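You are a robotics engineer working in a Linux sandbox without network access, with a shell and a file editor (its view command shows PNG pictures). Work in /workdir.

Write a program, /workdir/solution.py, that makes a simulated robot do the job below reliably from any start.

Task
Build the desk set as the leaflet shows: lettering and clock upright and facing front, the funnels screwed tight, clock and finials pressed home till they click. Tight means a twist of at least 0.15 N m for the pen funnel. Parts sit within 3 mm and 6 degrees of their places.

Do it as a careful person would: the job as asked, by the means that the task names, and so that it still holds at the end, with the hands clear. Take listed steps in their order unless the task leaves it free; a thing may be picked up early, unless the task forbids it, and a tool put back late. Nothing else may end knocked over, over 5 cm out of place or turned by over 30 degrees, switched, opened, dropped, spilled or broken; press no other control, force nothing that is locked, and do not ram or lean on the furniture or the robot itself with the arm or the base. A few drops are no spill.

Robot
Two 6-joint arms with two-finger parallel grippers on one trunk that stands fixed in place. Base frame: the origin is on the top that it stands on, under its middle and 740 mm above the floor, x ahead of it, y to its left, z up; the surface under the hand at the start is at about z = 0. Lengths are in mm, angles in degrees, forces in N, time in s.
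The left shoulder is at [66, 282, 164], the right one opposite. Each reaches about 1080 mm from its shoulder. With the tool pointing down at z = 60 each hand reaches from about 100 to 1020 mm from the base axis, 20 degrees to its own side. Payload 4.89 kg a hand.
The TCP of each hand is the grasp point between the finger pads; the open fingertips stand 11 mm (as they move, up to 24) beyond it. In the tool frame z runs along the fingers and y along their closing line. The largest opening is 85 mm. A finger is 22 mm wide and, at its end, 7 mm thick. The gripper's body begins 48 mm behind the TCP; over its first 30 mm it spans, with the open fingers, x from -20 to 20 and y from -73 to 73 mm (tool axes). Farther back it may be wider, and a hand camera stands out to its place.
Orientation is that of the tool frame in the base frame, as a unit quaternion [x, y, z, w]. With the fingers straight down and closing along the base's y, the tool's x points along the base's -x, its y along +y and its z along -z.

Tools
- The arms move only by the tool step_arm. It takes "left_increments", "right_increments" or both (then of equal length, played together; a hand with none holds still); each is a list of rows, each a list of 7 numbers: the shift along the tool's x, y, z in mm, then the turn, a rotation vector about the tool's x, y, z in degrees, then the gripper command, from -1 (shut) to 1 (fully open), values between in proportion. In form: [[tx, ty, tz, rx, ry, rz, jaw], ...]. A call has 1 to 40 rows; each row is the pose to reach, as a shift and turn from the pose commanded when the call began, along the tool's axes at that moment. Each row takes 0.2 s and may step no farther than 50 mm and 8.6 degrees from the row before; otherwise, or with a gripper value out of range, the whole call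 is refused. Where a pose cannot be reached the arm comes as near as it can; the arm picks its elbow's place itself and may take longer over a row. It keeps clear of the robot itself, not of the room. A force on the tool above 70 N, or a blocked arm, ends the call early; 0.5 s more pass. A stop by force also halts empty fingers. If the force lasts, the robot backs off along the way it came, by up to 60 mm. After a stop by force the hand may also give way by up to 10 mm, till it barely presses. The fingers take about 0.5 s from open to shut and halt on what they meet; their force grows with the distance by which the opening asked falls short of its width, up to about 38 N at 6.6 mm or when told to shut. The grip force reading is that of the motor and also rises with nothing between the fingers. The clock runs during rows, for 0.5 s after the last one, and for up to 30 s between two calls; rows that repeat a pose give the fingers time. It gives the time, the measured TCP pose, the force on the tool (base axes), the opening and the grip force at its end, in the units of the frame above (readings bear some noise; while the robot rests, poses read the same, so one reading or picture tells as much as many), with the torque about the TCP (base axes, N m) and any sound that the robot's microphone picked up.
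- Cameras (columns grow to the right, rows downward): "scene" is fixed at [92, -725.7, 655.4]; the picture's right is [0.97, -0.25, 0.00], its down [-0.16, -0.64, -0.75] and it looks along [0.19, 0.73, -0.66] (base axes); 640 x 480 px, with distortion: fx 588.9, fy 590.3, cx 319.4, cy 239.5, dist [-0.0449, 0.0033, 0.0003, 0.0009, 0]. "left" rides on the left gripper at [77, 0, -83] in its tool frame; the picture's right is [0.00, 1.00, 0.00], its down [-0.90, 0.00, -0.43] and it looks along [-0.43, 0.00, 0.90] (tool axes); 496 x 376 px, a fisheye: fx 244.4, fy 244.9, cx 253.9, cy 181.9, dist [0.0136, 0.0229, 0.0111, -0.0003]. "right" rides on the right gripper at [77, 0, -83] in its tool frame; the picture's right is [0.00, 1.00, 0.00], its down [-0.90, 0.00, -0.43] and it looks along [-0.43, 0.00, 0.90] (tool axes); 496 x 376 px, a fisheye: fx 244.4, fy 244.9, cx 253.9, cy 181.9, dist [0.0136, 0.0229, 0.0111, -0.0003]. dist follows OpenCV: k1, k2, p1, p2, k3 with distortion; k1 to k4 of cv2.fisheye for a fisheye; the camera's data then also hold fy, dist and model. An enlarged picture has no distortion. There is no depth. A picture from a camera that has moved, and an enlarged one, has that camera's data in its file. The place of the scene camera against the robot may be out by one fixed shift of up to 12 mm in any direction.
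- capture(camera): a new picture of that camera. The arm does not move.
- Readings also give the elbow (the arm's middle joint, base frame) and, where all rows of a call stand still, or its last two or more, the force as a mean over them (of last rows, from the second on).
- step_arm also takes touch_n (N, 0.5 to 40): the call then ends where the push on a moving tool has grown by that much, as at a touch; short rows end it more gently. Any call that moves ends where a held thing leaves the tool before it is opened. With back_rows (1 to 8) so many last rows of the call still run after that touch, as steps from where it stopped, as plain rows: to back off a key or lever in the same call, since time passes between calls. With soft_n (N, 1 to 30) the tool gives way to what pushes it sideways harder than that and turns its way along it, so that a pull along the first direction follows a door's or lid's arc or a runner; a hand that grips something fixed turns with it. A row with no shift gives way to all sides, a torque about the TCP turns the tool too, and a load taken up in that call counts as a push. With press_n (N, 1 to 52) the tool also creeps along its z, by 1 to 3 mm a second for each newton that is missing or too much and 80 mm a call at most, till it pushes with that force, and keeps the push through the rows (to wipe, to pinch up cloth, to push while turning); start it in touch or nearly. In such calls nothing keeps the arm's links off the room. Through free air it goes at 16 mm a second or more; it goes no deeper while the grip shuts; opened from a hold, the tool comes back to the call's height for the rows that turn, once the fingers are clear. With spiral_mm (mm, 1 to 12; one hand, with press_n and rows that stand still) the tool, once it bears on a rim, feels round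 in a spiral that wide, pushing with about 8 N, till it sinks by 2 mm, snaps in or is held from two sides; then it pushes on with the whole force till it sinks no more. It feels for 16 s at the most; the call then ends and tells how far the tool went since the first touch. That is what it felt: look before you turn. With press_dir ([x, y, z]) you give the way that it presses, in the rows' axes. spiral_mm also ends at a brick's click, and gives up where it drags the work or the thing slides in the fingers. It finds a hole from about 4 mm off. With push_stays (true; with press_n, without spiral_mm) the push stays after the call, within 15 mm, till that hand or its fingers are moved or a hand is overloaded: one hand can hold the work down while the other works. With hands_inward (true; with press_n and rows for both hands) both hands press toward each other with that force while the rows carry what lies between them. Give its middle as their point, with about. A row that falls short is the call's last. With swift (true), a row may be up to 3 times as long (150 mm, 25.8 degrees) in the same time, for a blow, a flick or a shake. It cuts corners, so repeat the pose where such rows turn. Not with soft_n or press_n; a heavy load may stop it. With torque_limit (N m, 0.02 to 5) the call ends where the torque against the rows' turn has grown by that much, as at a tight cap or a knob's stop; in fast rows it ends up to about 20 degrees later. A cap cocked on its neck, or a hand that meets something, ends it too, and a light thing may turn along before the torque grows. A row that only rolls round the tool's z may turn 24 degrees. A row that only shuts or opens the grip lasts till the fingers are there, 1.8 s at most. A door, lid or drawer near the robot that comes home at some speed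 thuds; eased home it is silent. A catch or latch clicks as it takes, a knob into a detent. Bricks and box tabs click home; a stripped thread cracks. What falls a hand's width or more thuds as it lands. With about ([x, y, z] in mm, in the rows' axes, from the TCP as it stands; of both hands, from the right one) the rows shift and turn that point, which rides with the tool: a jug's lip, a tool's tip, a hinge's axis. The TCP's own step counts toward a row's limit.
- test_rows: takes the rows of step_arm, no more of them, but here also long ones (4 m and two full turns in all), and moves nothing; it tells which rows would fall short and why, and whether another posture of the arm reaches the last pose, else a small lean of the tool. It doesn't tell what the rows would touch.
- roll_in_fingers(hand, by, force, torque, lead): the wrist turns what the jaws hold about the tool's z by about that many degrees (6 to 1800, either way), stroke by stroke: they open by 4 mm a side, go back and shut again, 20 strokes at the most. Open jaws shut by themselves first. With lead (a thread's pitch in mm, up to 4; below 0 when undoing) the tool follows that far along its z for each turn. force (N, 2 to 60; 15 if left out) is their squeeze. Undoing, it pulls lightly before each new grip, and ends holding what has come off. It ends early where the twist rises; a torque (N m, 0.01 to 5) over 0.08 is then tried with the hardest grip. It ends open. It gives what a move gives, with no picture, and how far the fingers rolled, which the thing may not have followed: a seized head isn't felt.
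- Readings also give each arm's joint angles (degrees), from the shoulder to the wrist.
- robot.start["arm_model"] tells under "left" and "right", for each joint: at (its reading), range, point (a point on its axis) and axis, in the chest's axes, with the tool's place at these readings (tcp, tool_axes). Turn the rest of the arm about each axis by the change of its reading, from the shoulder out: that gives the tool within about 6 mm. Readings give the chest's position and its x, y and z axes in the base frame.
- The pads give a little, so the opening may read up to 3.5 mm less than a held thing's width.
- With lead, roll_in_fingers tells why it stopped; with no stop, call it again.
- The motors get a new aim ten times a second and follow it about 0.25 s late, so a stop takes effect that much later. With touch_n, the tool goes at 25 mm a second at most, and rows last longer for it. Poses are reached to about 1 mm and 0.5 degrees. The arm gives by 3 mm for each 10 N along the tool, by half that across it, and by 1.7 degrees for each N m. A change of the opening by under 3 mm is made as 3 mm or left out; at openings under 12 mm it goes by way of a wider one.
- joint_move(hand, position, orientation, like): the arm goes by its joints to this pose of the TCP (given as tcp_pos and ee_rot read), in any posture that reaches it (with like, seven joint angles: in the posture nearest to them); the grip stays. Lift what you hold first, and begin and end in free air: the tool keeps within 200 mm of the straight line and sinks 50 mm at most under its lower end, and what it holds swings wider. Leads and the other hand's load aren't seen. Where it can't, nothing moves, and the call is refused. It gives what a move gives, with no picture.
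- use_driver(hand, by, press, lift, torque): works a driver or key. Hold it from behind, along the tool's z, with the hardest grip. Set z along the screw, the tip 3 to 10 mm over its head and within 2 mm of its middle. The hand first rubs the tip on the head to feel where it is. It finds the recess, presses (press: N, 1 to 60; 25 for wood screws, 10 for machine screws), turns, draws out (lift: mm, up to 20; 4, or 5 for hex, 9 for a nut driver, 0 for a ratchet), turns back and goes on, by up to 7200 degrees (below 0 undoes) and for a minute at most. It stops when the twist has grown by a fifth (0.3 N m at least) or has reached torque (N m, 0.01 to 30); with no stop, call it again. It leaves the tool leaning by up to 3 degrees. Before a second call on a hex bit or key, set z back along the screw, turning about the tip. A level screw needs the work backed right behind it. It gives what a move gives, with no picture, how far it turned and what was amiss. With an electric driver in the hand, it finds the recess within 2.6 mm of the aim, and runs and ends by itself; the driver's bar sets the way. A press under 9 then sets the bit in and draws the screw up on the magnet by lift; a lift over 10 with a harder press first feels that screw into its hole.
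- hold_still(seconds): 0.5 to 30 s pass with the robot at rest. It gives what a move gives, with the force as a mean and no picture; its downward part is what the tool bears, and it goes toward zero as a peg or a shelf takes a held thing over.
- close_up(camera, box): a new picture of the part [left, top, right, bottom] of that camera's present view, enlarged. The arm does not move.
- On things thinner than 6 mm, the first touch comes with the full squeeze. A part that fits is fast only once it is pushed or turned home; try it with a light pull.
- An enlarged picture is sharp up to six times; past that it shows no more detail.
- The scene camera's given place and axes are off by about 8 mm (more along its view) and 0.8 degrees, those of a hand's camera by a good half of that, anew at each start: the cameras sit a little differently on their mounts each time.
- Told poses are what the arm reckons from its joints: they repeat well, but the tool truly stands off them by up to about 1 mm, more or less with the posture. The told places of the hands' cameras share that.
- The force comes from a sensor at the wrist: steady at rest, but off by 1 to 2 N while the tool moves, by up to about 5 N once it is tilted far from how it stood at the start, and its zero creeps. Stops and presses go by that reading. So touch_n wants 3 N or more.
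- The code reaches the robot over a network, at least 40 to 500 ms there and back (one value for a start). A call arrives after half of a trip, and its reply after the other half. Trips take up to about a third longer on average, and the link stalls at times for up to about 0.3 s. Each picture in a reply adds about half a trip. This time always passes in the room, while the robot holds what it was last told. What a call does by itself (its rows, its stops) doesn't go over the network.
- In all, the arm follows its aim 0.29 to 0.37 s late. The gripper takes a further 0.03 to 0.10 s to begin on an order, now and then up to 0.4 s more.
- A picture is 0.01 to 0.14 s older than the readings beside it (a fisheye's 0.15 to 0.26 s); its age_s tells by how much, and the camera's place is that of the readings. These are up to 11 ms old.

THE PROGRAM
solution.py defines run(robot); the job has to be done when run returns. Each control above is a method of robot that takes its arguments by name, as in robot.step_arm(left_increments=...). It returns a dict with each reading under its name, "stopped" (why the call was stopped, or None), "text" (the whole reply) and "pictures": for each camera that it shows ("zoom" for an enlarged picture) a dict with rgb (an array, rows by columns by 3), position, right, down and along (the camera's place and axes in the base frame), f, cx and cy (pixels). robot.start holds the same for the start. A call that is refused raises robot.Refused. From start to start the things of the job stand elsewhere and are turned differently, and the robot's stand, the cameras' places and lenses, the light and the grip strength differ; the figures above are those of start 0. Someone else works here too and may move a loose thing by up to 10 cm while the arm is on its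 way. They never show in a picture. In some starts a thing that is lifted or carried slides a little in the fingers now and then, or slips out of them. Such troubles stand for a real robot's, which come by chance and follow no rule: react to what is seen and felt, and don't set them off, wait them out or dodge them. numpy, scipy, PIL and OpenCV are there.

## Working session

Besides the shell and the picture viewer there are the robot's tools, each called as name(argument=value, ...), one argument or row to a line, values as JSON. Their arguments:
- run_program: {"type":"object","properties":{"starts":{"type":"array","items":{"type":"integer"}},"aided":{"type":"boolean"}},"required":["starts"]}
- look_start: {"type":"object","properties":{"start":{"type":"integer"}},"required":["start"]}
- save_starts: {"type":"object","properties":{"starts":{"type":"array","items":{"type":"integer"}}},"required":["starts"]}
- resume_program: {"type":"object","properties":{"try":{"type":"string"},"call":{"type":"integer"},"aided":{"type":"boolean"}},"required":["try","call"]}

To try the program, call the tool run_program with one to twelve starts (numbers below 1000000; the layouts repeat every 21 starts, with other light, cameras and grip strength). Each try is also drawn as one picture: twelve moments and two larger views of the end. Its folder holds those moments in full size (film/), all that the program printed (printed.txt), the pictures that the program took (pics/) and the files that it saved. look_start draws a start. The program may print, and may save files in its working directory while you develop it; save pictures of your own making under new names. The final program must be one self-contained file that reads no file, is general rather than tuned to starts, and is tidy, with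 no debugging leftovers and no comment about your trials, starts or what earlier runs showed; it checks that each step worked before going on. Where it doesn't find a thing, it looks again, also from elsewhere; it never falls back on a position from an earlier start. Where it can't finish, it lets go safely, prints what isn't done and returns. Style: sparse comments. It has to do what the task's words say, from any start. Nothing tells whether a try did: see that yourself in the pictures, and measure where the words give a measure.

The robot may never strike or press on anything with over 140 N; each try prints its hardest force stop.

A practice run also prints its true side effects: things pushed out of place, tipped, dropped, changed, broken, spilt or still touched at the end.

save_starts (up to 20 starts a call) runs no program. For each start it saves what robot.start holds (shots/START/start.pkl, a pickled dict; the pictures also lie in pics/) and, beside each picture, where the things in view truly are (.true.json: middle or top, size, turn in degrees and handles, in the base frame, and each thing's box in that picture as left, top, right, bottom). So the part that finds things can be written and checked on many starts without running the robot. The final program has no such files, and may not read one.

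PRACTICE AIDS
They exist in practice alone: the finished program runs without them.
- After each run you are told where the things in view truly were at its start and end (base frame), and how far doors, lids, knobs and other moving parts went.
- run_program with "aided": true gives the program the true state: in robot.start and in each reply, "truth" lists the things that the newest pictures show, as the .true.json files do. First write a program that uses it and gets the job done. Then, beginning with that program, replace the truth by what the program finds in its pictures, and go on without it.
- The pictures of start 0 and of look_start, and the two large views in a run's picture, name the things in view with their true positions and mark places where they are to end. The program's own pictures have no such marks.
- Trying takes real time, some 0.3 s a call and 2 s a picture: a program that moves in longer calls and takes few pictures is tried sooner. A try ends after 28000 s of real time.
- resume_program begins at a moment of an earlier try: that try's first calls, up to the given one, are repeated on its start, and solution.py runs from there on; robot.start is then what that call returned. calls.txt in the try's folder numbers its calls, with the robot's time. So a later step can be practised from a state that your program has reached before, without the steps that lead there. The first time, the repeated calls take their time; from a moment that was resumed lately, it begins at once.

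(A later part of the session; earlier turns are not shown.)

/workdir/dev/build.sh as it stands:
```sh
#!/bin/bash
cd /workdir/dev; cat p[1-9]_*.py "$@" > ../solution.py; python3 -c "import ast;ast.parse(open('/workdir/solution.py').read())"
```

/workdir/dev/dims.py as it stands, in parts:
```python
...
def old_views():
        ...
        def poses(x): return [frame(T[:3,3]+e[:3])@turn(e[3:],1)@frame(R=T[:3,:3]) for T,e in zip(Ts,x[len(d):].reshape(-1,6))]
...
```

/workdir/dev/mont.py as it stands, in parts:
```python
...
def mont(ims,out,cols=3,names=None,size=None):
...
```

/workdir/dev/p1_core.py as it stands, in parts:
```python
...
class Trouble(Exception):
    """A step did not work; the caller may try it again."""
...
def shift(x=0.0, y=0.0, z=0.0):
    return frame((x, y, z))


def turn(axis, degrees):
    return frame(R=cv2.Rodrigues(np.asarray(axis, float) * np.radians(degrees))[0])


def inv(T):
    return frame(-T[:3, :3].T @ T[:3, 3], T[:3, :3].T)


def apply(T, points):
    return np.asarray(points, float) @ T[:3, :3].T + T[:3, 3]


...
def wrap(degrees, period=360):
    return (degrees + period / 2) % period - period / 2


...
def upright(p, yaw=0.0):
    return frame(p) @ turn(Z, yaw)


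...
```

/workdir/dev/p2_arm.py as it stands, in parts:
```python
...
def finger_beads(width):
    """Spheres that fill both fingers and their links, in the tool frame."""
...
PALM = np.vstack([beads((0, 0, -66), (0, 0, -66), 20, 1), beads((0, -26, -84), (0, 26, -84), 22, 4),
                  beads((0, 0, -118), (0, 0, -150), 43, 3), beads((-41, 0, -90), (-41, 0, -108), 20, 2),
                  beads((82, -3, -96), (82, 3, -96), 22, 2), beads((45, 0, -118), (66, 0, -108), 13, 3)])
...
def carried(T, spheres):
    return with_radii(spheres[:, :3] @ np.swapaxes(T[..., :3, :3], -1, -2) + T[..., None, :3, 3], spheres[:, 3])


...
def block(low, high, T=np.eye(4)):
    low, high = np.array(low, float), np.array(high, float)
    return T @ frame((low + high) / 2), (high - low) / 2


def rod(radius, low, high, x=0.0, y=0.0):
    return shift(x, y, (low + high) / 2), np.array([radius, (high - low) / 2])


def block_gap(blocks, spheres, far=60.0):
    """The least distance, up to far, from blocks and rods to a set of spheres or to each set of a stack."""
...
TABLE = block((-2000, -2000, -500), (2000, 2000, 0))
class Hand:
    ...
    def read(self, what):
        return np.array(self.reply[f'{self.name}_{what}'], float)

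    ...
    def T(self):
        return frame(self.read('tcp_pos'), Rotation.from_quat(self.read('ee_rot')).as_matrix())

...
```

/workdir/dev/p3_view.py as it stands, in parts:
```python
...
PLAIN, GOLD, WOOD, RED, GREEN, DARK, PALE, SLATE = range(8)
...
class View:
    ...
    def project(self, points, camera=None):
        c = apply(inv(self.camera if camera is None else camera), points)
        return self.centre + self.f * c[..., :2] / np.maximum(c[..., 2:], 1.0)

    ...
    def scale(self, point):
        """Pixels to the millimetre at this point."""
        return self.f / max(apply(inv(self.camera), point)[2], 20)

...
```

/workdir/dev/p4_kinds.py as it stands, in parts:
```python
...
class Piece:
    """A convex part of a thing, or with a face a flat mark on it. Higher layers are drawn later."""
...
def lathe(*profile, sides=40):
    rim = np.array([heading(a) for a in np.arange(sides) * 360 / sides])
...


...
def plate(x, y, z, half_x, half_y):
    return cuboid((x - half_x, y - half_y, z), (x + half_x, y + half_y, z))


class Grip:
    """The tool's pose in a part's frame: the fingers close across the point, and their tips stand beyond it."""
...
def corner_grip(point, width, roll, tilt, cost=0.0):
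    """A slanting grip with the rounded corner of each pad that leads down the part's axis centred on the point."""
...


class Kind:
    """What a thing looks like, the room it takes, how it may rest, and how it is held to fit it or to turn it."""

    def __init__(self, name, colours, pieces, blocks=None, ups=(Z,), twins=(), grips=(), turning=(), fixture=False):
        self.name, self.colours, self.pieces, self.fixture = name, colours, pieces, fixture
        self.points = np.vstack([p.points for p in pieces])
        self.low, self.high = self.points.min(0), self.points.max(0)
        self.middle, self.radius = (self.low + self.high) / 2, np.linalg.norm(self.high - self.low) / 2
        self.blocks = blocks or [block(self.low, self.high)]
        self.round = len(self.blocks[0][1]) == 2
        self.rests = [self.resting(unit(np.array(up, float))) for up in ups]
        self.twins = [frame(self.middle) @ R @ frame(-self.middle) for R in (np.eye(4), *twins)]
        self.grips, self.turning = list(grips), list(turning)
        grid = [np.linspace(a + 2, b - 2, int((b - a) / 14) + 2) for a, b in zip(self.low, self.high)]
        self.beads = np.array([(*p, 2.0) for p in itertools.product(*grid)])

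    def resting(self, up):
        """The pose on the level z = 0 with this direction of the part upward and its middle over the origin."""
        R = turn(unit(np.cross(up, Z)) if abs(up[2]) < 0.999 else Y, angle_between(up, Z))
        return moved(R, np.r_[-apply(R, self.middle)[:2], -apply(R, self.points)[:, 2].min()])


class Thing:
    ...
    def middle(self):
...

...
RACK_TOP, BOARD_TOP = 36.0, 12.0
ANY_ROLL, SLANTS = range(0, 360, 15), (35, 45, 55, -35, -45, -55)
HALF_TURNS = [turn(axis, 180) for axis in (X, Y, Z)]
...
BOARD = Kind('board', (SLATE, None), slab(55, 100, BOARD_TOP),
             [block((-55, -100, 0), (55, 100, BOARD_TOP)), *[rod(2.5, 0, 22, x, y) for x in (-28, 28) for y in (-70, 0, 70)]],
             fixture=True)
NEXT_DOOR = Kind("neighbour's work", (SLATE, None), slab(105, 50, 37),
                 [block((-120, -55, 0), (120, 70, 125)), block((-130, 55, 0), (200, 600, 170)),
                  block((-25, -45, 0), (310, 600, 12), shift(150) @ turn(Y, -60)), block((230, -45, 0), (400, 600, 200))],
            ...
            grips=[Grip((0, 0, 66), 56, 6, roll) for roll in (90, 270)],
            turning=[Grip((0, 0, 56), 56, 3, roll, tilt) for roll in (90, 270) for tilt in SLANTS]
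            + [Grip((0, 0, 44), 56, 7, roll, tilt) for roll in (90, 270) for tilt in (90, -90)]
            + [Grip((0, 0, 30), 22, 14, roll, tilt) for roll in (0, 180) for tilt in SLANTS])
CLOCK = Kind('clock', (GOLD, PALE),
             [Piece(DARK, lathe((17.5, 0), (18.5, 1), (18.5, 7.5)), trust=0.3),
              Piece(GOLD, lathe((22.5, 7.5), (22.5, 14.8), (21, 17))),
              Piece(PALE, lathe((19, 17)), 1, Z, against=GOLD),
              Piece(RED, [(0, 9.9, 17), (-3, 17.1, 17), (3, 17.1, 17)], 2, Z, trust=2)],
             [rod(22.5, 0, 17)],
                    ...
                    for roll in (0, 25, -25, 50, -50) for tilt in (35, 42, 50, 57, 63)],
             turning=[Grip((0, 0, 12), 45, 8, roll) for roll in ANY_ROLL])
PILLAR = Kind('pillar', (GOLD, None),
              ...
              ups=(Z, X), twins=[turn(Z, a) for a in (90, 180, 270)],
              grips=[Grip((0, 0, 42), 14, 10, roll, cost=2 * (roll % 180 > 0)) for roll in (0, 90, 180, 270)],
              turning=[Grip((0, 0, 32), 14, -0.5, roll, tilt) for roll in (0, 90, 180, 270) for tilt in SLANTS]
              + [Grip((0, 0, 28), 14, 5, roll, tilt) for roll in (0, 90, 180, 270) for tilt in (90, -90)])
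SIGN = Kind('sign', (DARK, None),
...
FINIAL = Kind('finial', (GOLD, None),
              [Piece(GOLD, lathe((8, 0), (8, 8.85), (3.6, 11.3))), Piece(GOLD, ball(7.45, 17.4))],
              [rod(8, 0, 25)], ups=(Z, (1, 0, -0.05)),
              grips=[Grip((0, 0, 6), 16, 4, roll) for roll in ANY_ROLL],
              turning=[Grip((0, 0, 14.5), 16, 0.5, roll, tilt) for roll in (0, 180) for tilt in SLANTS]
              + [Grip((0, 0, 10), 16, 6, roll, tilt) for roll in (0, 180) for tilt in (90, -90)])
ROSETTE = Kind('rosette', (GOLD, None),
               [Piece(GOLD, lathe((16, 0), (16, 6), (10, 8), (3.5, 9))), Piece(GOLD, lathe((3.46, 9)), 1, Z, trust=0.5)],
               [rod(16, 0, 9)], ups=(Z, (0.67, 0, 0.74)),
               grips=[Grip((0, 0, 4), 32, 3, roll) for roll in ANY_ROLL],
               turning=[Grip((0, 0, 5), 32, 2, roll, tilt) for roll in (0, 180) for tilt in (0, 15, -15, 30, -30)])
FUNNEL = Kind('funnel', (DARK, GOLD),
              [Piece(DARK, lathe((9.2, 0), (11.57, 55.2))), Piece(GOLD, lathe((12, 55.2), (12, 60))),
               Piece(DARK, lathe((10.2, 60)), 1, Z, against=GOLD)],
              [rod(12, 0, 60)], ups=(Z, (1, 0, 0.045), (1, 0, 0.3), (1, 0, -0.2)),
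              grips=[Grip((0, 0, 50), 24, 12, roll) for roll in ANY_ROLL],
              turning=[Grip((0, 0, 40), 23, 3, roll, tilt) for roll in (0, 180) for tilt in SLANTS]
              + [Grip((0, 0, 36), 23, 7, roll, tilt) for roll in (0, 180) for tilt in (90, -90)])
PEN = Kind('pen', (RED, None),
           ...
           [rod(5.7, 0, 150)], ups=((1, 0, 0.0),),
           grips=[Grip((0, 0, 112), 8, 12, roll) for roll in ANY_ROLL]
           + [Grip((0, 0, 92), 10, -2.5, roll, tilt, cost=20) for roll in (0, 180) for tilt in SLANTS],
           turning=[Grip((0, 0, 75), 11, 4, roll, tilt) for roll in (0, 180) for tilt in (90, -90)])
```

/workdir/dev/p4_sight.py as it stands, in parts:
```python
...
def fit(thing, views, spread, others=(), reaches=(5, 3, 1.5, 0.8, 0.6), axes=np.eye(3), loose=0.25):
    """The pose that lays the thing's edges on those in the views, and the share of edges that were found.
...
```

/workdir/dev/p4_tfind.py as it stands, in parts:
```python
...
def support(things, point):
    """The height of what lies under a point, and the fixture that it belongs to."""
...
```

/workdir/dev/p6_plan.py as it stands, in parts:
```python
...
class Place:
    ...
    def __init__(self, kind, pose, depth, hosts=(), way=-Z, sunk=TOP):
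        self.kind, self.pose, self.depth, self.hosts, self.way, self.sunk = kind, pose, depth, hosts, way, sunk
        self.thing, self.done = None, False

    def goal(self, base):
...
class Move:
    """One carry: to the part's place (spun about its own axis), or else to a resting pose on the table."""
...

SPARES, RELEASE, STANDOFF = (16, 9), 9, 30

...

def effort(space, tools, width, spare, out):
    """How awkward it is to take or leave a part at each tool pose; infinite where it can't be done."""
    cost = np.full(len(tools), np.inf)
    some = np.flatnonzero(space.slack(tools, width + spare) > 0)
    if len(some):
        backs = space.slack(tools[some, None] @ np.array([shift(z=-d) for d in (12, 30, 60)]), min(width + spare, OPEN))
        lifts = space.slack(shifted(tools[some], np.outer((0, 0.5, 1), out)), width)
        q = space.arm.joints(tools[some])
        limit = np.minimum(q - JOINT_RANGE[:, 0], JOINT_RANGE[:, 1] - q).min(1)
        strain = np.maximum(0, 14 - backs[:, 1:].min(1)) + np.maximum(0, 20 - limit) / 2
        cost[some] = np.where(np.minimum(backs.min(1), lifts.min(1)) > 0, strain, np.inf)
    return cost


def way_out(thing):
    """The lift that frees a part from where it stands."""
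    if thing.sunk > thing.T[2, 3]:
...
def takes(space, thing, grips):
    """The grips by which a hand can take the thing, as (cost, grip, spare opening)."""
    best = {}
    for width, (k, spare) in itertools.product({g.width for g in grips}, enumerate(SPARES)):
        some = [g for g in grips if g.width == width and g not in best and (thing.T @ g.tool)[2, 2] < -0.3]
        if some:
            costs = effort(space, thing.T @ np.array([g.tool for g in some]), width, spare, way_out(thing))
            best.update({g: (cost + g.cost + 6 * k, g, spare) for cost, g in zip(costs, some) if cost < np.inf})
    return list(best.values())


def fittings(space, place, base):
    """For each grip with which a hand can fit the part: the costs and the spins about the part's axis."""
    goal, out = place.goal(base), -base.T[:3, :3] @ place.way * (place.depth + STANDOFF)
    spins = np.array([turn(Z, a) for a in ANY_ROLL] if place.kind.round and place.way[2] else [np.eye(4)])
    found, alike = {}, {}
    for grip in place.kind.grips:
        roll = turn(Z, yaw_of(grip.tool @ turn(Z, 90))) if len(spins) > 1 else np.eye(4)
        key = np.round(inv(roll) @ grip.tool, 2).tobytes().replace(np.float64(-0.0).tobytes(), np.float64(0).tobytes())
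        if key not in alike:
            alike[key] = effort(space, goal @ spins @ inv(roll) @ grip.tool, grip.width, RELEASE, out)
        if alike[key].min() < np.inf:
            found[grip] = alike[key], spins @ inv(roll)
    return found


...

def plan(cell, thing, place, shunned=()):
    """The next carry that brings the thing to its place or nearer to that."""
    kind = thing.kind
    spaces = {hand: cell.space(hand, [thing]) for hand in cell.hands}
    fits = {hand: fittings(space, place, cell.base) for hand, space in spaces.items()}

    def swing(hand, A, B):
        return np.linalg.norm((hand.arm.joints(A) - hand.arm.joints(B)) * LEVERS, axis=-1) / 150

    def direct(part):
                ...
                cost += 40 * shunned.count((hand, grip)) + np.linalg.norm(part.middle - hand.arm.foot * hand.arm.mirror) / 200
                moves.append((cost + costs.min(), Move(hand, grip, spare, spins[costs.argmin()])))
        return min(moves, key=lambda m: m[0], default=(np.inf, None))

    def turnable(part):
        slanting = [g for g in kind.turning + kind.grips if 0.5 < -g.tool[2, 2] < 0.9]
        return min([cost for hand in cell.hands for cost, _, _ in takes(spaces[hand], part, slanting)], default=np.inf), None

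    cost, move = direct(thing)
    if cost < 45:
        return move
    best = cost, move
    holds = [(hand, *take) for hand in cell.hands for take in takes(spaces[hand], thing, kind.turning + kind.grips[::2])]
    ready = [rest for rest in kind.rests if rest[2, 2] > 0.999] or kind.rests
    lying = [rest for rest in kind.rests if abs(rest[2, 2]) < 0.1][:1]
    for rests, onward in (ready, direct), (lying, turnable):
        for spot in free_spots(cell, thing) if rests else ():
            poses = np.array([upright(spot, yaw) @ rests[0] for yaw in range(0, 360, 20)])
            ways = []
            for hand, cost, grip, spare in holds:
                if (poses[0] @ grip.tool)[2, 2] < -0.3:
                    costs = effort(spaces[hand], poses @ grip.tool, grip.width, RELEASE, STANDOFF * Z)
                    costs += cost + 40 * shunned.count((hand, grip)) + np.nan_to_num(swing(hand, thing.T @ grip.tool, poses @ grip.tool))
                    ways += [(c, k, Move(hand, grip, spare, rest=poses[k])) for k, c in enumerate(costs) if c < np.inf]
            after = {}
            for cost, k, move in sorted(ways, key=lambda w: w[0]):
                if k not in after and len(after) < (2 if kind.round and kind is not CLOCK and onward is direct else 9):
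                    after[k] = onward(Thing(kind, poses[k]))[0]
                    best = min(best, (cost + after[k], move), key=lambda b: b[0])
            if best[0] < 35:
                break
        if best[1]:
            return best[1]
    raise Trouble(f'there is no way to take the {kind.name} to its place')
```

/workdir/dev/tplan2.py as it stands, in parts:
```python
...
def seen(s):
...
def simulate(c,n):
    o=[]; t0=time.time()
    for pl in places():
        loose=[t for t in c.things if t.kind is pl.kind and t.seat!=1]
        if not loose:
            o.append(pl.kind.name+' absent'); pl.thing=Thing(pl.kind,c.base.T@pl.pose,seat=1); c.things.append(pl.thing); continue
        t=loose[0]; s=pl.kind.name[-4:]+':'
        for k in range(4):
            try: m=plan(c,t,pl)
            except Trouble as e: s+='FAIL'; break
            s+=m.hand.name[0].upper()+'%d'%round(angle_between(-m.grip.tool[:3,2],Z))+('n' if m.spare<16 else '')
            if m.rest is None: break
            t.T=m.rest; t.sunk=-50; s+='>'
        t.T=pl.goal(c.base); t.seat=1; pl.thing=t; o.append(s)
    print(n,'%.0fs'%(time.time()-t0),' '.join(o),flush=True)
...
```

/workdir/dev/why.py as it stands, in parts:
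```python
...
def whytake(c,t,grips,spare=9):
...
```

```bash
cd /workdir && ./py - <<'E'
from dims import *
out,V,H=old_views()
B=upright((314,-235,0),-90)
def peg(x,y): return lambda d: Kind('p',(SLATE,None),[Piece(PLAIN,lathe((d[0],12),(d[0],d[1]-1.2),(d[0]-1.2,d[1]))+(x,y,0)),Piece(PLAIN,lathe((d[0]-1.2,d[1]))+(x,y,0),1,Z)])
bd=Thing(BOARD,B); bd.T=fit(bd,[out['board']],(3,3,.3,.1,.1,1))[0]; print(bd.T[:3,3])
ims=[]
for k,(x,y) in (('finl',(-28,-70)),('board',(-28,-70)),('board',(28,0))):
    v=out[k]; im=np.ascontiguousarray(np.uint8(np.clip(v.balanced*300,0,255)))
    c=v.project(apply(bd.T,(x,y,16))); r=int(12*v.scale(apply(bd.T,(x,y,16)))); c0=np.maximum(np.int32(c)-r,0)
    im=cv2.resize(im[c0[1]:c0[1]+2*r,c0[0]:c0[0]+2*r],(400,400),interpolation=cv2.INTER_CUBIC)
    for z in (12,17,22):
        for p in (v.project(apply(bd.T,lathe((2.5,z),sides=12)+(x,y,0)))-c0+.5)*200/r-.5: cv2.circle(im,np.int32(p).tolist(),1,(255,(z-12)*25,0),-1)
    ims.append(im)
mont(ims,'pics/a.png')
E
```

```text
[ 313.82 -233.53   -0.57]
```

View /workdir/pics/a.png

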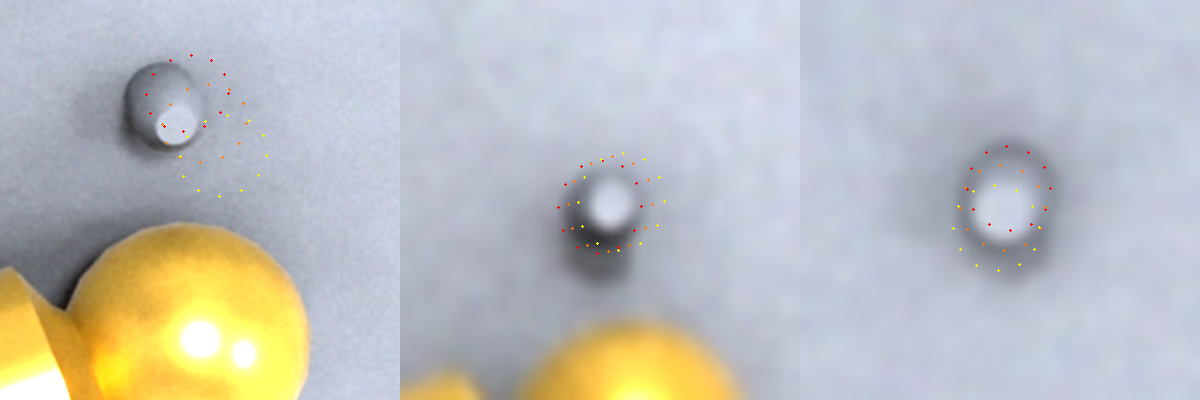

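```bash
cd /workdir && python3 - <<'E'
p='dev/p4_kinds.py'; s=open(p).read()
s=s.replace("*[rod(2.5, 0, 22, x, y) for x in (-28, 28) for y in (-70, 0, 70)]],\n             fixture=True)","\n              *[rod(2.5, 0, top, x, y) for x in (-28, 28) for y, top in ((-70, 16), (0, 20), (70, 22))]], fixture=True)").replace("BOARD_TOP)), \n","BOARD_TOP)),\n")
s=s.replace("[block((-120, -55, 0), (120, 70, 125)), block((-130, 55, 0), (200, 600, 170)),","[block((-120, -58, 0), (120, 70, 38)), block((-110, -38, 0), (110, 70, 120)), block((-130, 55, 0), (200, 600, 170)),")
s=s.replace('''              turning=[Grip((0, 0, 14.5), 16, 0.5, roll, tilt) for roll in (0, 180) for tilt in SLANTS]
              + [Grip((0, 0, 10), 16, 6, roll, tilt) for roll in (0, 180) for tilt in (90, -90)])''','''              turning=[Grip((0, 0, 14.5), 16, beyond, roll, tilt, cost=-2 * beyond)
                       for roll in (0, 180) for tilt in SLANTS for beyond in (0, -2.5)]
              + crosswise(16, (11, 3, 20), (5.5, 2.5)) + endwise(12.4, 25, (5.5, 2.5)))''')
s=s.replace('''              turning=[Grip((0, 0, 40), 23, 3, roll, tilt) for roll in (0, 180) for tilt in SLANTS]
              + [Grip((0, 0, 36), 23, 7, roll, tilt) for roll in (0, 180) for tilt in (90, -90)])''','''              turning=[Grip((0, 0, z), 22, beyond, roll, tilt, cost=abs(z - 40) / 3 + 2 - beyond)
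                       for roll in (0, 180) for tilt in SLANTS for z in (40, 50, 28) for beyond in (2, -1.5)]
              + crosswise(22, (36, 48, 22, 12), (7, 3.5)) + endwise(30, 60, (7, 2)))''')
s=s.replace('''               turning=[Grip((0, 0, 5), 32, 2, roll, tilt) for roll in (0, 180) for tilt in (0, 15, -15, 30, -30)])''','''               turning=[corner_grip((0, 0, 5.2), 32, roll, tilt, abs(tilt) / 5)
                        for roll in (0, 180, 20, 200, -20, 160) for tilt in (15, -15, 30, -30, 42, -42)])''')
s=s.replace("turning=[Grip((0, 0, 75), 11, 4, roll, tilt) for roll in (0, 180) for tilt in (90, -90)])","turning=crosswise(11, (70, 45, 95), (4,)))")
s=s.replace("            + [Grip((0, 0, 44), 56, 7, roll, tilt) for roll in (90, 270) for tilt in (90, -90)]\n","            + crosswise(56, (44, 28, 60), (7,), (90, 270))\n")
s=s.replace("              + [Grip((0, 0, 28), 14, 5, roll, tilt) for roll in (0, 90, 180, 270) for tilt in (90, -90)])","              + crosswise(14, (27, 14, 40), (5,), (0, 90, 180, 270)))")
s=s.replace('''class Kind:''','''def crosswise(width, heights, depths, rolls=(0, 180)):
    """Grips square to the part's axis, the best first."""
    return [Grip((0, 0, z), width, beyond, roll, tilt, cost=abs(z - heights[0]) / 2 + 2 * (depths[0] - beyond))
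            for z in heights for beyond in depths for roll in rolls for tilt in (90, -90)]


def endwise(middle, length, depths):
    """Grips on both ends of a lying part."""
    grips = [Grip((0, 0, 0), length, beyond, roll, cost=15 - beyond) for beyond in depths for roll in (90, 270)]
    for grip in grips:
        grip.tool = shift(z=middle) @ turn(Y, 90) @ grip.tool
    return grips


class Kind:''')
open(p,'w').write(s)

p='dev/p6_plan.py'; s=open(p).read()
s=s.replace('''def effort(space, tools, width, spare, out):''','''def effort(space, tools, width, spare, out, back=RETREAT):''')
s=s.replace("SPARES, RELEASE, STANDOFF = (16, 9), 9, 30","SPARES, RELEASE, STANDOFF, APPROACH, RETREAT = (16, 9), 9, 30, 55, 25")
s=s.replace("for d in (12, 30, 60)]","for d in (10, back / 2, back)]")
s=s.replace("strain = np.maximum(0, 14 - backs[:, 1:].min(1))","strain = np.maximum(0, 14 - backs[:, -1])")
s=s.replace("width, spare, way_out(thing))","width, spare, way_out(thing), APPROACH)")
s=s.replace("(place.depth + STANDOFF)\n    spins","place.standoff\n    spins")
s=s.replace("        self.thing, self.done = None, False\n","        self.standoff = depth + (STANDOFF if way[2] else 8)\n        self.thing, self.done = None, False\n")
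s=s.replace('''        slanting = [g for g in kind.turning + kind.grips if 0.5 < -g.tool[2, 2] < 0.9]
''','''        slanting = [g for g in kind.turning + kind.grips
                    if 0.5 < -g.tool[2, 2] < 0.9 and block_gap([TABLE], carried(g.tool, PALM)) > 7]
''')
s=s.replace('''    """The next carry that brings the thing to its place or nearer to that."""''','''    """The next carry that brings the thing to its place or nearer to that, with its cost; None if there is none."""''')
s=s.replace('''    cost, move = direct(thing)
    if cost < 45:
        return move
    best = cost, move
''','''    best = direct(thing)
    if best[0] < 45:
        return best
''')
s=s.replace('''        if best[1]:
            return best[1]
    raise Trouble(f'there is no way to take the {kind.name} to its place')''','''        if best[1]:
            return best[0] + (50 if onward is direct else 100), best[1]
    return best''')
s=s.replace("    holds = [(hand, *take) for hand in cell.hands for take in takes(spaces[hand], thing, kind.turning + kind.grips[::2])]\n","    holds = [(hand, *take) for hand in cell.hands for take in takes(spaces[hand], thing, kind.turning + kind.grips)]\n    holds.sort(key=lambda hold: hold[1] + 40 * shunned.count((hold[0], hold[2])))\n")
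s=s.replace('''            for hand, cost, grip, spare in holds:
                if (poses[0] @ grip.tool)[2, 2] < -0.3:
                    costs = effort(spaces[hand], poses @ grip.tool, grip.width, RELEASE, STANDOFF * Z)
                    costs += cost + 40 * shunned.count((hand, grip)) + np.nan_to_num(swing(hand, thing.T @ grip.tool, poses @ grip.tool))
                    ways += [(c, k, Move(hand, grip, spare, rest=poses[k])) for k, c in enumerate(costs) if c < np.inf]
''','''            for hand, cost, grip, spare in [hold for hold in holds if can_lay(rests[0], hold[2])][:6]:
                costs = effort(spaces[hand], poses @ grip.tool, grip.width, RELEASE, STANDOFF * Z)
                costs += cost + 40 * shunned.count((hand, grip)) + np.nan_to_num(swing(hand, thing.T @ grip.tool, poses @ grip.tool))
                ways += [(c, k, Move(hand, grip, spare, rest=poses[k])) for k, c in enumerate(costs) if c < np.inf]
''')
s=s.replace('''        slanting = [g for g in kind.turning + kind.grips
                    if 0.5 < -g.tool[2, 2] < 0.9 and block_gap([TABLE], carried(g.tool, PALM)) > 7]
''','''        slanting = [g for g in kind.turning + kind.grips if can_lay(np.eye(4), g)]
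''')
s=s.replace('''def plan(cell''','''def can_lay(rest, grip):
    tool = rest @ grip.tool
    return tool[2, 2] < -0.3 and block_gap([TABLE], carried(tool, PALM)) > 6.5 and \\
        block_gap([TABLE], carried(tool, finger_beads(grip.width))) > 0.45


def plan(cell''')
open(p,'w').write(s)
p='dev/tplan2.py'; s=open(p).read()
s=s.replace('''        t=loose[0]; s=pl.kind.name[-4:]+':'
''','''        t=min(loose,key=lambda t:plan(c,t,pl)[0]) if len(loose)>1 else loose[0]; s=pl.kind.name[-4:]+':'
''').replace('''            try: m=plan(c,t,pl)
            except Trouble as e: s+='FAIL'; break
''','''            m=plan(c,t,pl)[1]
            if m is None: s+='FAIL'; break
''').replace("    return c\n","    orient_board(c.things)\n    return c\n")
open(p,'w').write(s)
E
cat >> dev/p4_tfind.py <<'E'


def orient_board(things):
    """The board's short pegs are at the finials' end."""
    for board in [t for t in things if t.kind is BOARD]:
        ends = [apply(inv(board.T), t.middle)[1] * (1 if t.kind is FUNNEL else -1) for t in things
                if t.kind in (FINIAL, FUNNEL) and support(things, t.middle)[1] is board]
        board.T = board.T @ turn(Z, 180 * (sum(ends) < 0))
E
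dev/build.sh; ./py dev/tplan2.py
```

```text
3 11s case:R90>R55>L0 lock:R42 llar:R0 llar:R0 sign:R0 nial:L0 nial:L90>R55>R0 ette:L0 ette:L0 nnel:L0 nnel:R0 pen:L0 pen:L0
13 12s case:L55>L0 lock:R50 llar:R0 llar:R0 sign:L0 nial:L0 nial:L90>L55>L0 ette:L0 ette:L0 nnel:L55>R0 nnel:L45>R0 pen:L0 pen:L0
8 8s case:R45>R0 lock:R50 llar:L0 llar:R0 sign:L0 nial:L0 nial:L55>R0 ette:L0 ette:R30>R0 nnel:L0 nnel:R0 pen:L0 pen:L0
5 8s case:L55>L0 lock:R0>L63 llar:R0 llar:R0 sign:R0 nial:L0 nial:FAIL ette:L0 ette:L15>L0 nnel:L0 nnel:L0 pen:L0 pen:L0
12 9s case:L45>L0 lock:L0>L50 llar:R0 llar:R0 sign:R0 nial:L0 nial:L90>L45>L0 ette:L0 ette:L0 nnel:L0 nnel:L55>R0 pen:L0 pen:L0
7 7s case:R45>R0 lock:R35 llar:R0 llar:R0 sign:R0 nial:L0 nial:L90>L45>R0 ette:L0 ette:FAIL nnel:R0 nnel:L0 pen:L0 pen:L0
17 9s case:L90>R55>R0 lock:FAIL llar:L0 llar:L0 sign:L0 nial:L90>L45>L0 nial:L90>L55>L0 ette:R0 ette:L0 nnel:R0 nnel:R0 pen:L0 pen:L0
16 8s case:R55>R0 lock:L0>R57 llar:R0 llar:R0 sign:R0 nial:R0 nial:L55>R0 ette:R0 ette:R0 nnel:R0 nnel:L55>R0 pen:L0 pen:L0
```

```bash
cd /workdir && ./py - <<'E'
from why import *
c=seen(5)
for t in c.things:
    if t.kind is FINIAL and abs(t.T[2,2])<.5: whytake(c,t,FINIAL.turning[24:28]+FINIAL.turning[-4:]+FINIAL.turning[:6:2])
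c=seen(7)
for t in c.things:
    if t.kind is ROSETTE and t.middle[1]<-300: whytake(c,t,ROSETTE.grips[::3])
c=seen(17)
for t in c.things:
    if t.kind is CLOCK: whytake(c,t,CLOCK.turning[::3])
E
```

```text
== finial [ 169.9 -384.5   18.7] axis [-0.25  0.97  0.04]
  tilt 2 camup | /otherarm-33.4 fing/board-2.9 | range q1=nan q2=nan q3=nan q4=nan q5=nan q6=nan
  tilt 2 camdn | range q6=177 | range q1=nan q2=nan q3=nan q4=nan q5=nan q6=nan
  tilt 2 camdn | /otherarm-78.6 | range q1=nan q2=nan q3=nan q4=nan q5=nan q6=nan
  tilt 2 camdn | /otherarm-35.3 | range q1=nan q2=nan q3=nan q4=nan q5=nan q6=nan
  tilt 2 camdn | /otherarm-78.6 | range q1=nan q2=nan q3=nan q4=nan q5=nan q6=nan
  tilt 2 camdn | /otherarm-35.5 | range q1=nan q2=nan q3=nan q4=nan q5=nan q6=nan
  tilt 53 camdn | /otherarm-10.4 fing/finial-6.5 | /upper-9.0 fing/finial-6.5
  tilt 43 camdn | /otherarm-10.8 | range q3=164
  tilt 33 camdn | /otherarm-16.1 | range q3=167
== rosette [ 151.9 -365.6    4.5] axis [ 0. -0.  1.]
  tilt 0 camup | /otherarm-43.8 | range q1=nan q2=nan q3=nan q4=nan q5=nan q6=nan
  tilt 0 camup | /otherarm-83.7 | range q1=nan q2=nan q3=nan q4=nan q5=nan q6=nan
  tilt 0 camup | /otherarm-32.2 | range q1=nan q2=nan q3=nan q4=nan q5=nan q6=nan
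  tilt 0 camdn | /otherarm-45.3 | range q1=nan q2=nan q3=nan q4=nan q5=nan q6=nan
  tilt 0 camdn | /otherarm-29.6 | range q1=nan q2=nan q3=nan q4=nan q5=nan q6=nan
  tilt 0 camdn | /otherarm-44.1 | range q1=nan q2=nan q3=nan q4=nan q5=nan q6=nan
  tilt 0 camdn | /otherarm-29.3 | range q1=nan q2=nan q3=nan q4=nan q5=nan q6=nan
  tilt 0 camup | /otherarm-45.3 | range q1=nan q2=nan q3=nan q4=nan q5=nan q6=nan
== clock [122.7  38.3   8.5] axis [-0.  0.  1.]
  tilt 0 camup | range q6=174 | grip/trunk-19.9
  tilt 0 camup | grip/trunk-3.0 | grip/trunk-3.0
  tilt 0 camdn | grip/trunk-15.6 | grip/trunk-15.6
  tilt 0 camdn | grip/trunk-1.8 | range q6=176
  tilt 0 camdn | grip/trunk-19.9 | grip/trunk-19.9
  tilt 0 camdn | grip/trunk-1.6 | grip/trunk-1.6
  tilt 0 camdn | grip/trunk-27.1 | grip/trunk-27.1
  tilt 0 camup | grip/trunk-9.4 | grip/trunk-9.4
```

```bash
cd /workdir && python3 - <<'E'
p='dev/p4_kinds.py'; s=open(p).read()
s=s.replace('''               turning=[corner_grip((0, 0, 5.2), 32, roll, tilt, abs(tilt) / 5)
                        for roll in (0, 180, 20, 200, -20, 160) for tilt in (15, -15, 30, -30, 42, -42)])''','''               turning=leaning(5.2, 32, (15, -15, 30, -30, 42, -42)))''')
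s=s.replace("turning=[Grip((0, 0, 12), 45, 8, roll) for roll in ANY_ROLL])","turning=[Grip((0, 0, 12), 45, 8, roll) for roll in ANY_ROLL] + leaning(6, 45, (20, -20, 35)))")
s=s.replace('''              turning=[Grip((0, 0, 14.5), 16, beyond, roll, tilt, cost=-2 * beyond)
                       for roll in (0, 180) for tilt in SLANTS for beyond in (0, -2.5)]
              + crosswise(16, (11, 3, 20), (5.5, 2.5)) + endwise(12.4, 25, (5.5, 2.5)))''','''              turning=slantwise(16, (14.5,), (0, -2.5)) + crosswise(16, (11, 3, 20), (5.5, 2.5))
              + endwise(12.4, 25, (5.5, 2.5)) + leaning(6, 16, (20, -20, 35)))''')
s=s.replace('''              turning=[Grip((0, 0, z), 22, beyond, roll, tilt, cost=abs(z - 40) / 3 + 2 - beyond)
                       for roll in (0, 180) for tilt in SLANTS for z in (40, 50, 28) for beyond in (2, -1.5)]
              + crosswise(22, (36, 48, 22, 12), (7, 3.5)) + endwise(30, 60, (7, 2)))''','''              turning=slantwise(22, (40, 50, 28), (2, -1.5)) + crosswise(22, (36, 48, 22, 12), (7, 3.5))
              + endwise(30, 60, (7, 2)) + leaning(42, 24, (20, -20, 35)))''')
s=s.replace('''            turning=[Grip((0, 0, 56), 56, 3, roll, tilt) for roll in (90, 270) for tilt in SLANTS]
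            + crosswise(56, (44, 28, 60), (7,), (90, 270))
            + [Grip((0, 0, 30), 22, 14, roll, tilt) for roll in (0, 180) for tilt in SLANTS])''','''            turning=slantwise(56, (56,), (3,), (90, 270)) + crosswise(56, (44, 28, 60), (7,), (90, 270))
            + slantwise(22, (50,), (14,), (0, 180)))''')
s=s.replace("turning=[Grip((0, 0, 32), 14, -0.5, roll, tilt) for roll in (0, 90, 180, 270) for tilt in SLANTS]\n              + crosswise(14, (27, 14, 40), (5,), (0, 90, 180, 270)))","turning=slantwise(14, (32,), (-0.5,), SQUARE) + crosswise(14, (27, 14, 40), (5,), SQUARE))")
s=s.replace("for roll in (0, 90, 180, 270)],","for roll in SQUARE],")
s=s.replace('''           grips=[Grip((0, 0, 112), 8, 12, roll) for roll in ANY_ROLL]
           + [Grip((0, 0, 92), 10, -2.5, roll, tilt, cost=20) for roll in (0, 180) for tilt in SLANTS],''','''           grips=[Grip((0, 0, 112), 8, 12, roll) for roll in ANY_ROLL] + slantwise(10, (92,), (-2.5,), (0, 180), 20),''')
a=s.index("def crosswise"); b=s.index("def endwise")
s=s[:a]+'''def slantwise(width, heights, depths, rolls=(0, 180, 10, 190, -10, 170), cost=0.0):
    """Grips that suit a part both lying and standing."""
    return [Grip((0, 0, z), width, beyond, roll, tilt,
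                 cost=cost + abs(z - heights[0]) / 3 + 2 * (depths[0] - beyond) + abs(wrap(roll, 90)) / 2)
            for z in heights for beyond in depths for roll in rolls for tilt in (35, 45, 55, -35, -45)]


def crosswise(width, heights, depths, rolls=(0, 180, 10, 190, -10, 170)):
    """Grips that carry a lying part as it lies."""
    return [Grip((0, 0, z), width, beyond, roll, side * tilt,
                 cost=abs(z - heights[0]) / 2 + 2 * (depths[0] - beyond) + abs(wrap(roll, 90)) / 2 + abs(tilt - 90) / 4)
            for z in heights for beyond in depths for roll in rolls for side in (1, -1) for tilt in (90, 70, 110, 130)]


def leaning(z, width, tilts):
    """Grips on a standing round part that has no room straight above it."""
    return [corner_grip((0, 0, z), width, roll, tilt, abs(tilt) / 5) for roll in range(0, 360, 20) for tilt in tilts]


'''+s[b:]
s=s.replace("ANY_ROLL, SLANTS = range(0, 360, 15), (35, 45, 55, -35, -45, -55)","ANY_ROLL, SQUARE = range(0, 360, 15), range(0, 360, 90)")
open(p,'w').write(s)
E
dev/build.sh; ./py dev/tplan2.py
```

```text
3 8s case:R90>R55>L0 lock:R42 llar:R0 llar:R0 sign:R0 nial:L0 nial:L55>R0 ette:L0 ette:L0 nnel:L0 nnel:R0 pen:L0 pen:L0
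13 18s case:L55>L0 lock:R50 llar:R0 llar:R0 sign:L0 nial:L0 nial:L90>L55>L0 ette:L0 ette:L0 nnel:L55>R0 nnel:L45>R0 pen:L0 pen:L0
8 8s case:R45>R0 lock:R50 llar:L0 llar:R0 sign:L0 nial:L0 nial:L55>R0 ette:L0 ette:R30>R0 nnel:L0 nnel:R0 pen:L0 pen:L0
5 8s case:L55>L0 lock:R0>L63 llar:R0 llar:R0 sign:R0 nial:L0 nial:FAIL ette:L0 ette:L15>L0 nnel:L0 nnel:L0 pen:L0 pen:L0
12 12s case:L45>L0 lock:L0>L50 llar:R0 llar:R0 sign:R0 nial:L0 nial:L90>L45>L0 ette:L0 ette:L0 nnel:L0 nnel:L55>R0 pen:L0 pen:L0
7 7s case:R45>R0 lock:R35 llar:R0 llar:R0 sign:R0 nial:L0 nial:L55>L0 ette:L0 ette:R42>L0 nnel:R0 nnel:L0 pen:L0 pen:L0
17 14s case:L90>R55>R0 lock:R20>L57 llar:L0 llar:L0 sign:L0 nial:L90>L45>L0 nial:L90>L55>L0 ette:R0 ette:L0 nnel:R0 nnel:R0 pen:L0 pen:L0
16 11s case:L70>L0 lock:L0>R57 llar:R0 llar:R0 sign:R0 nial:R0 nial:L55>R0 ette:R0 ette:R0 nnel:R0 nnel:L55>R0 pen:L0 pen:L0
```

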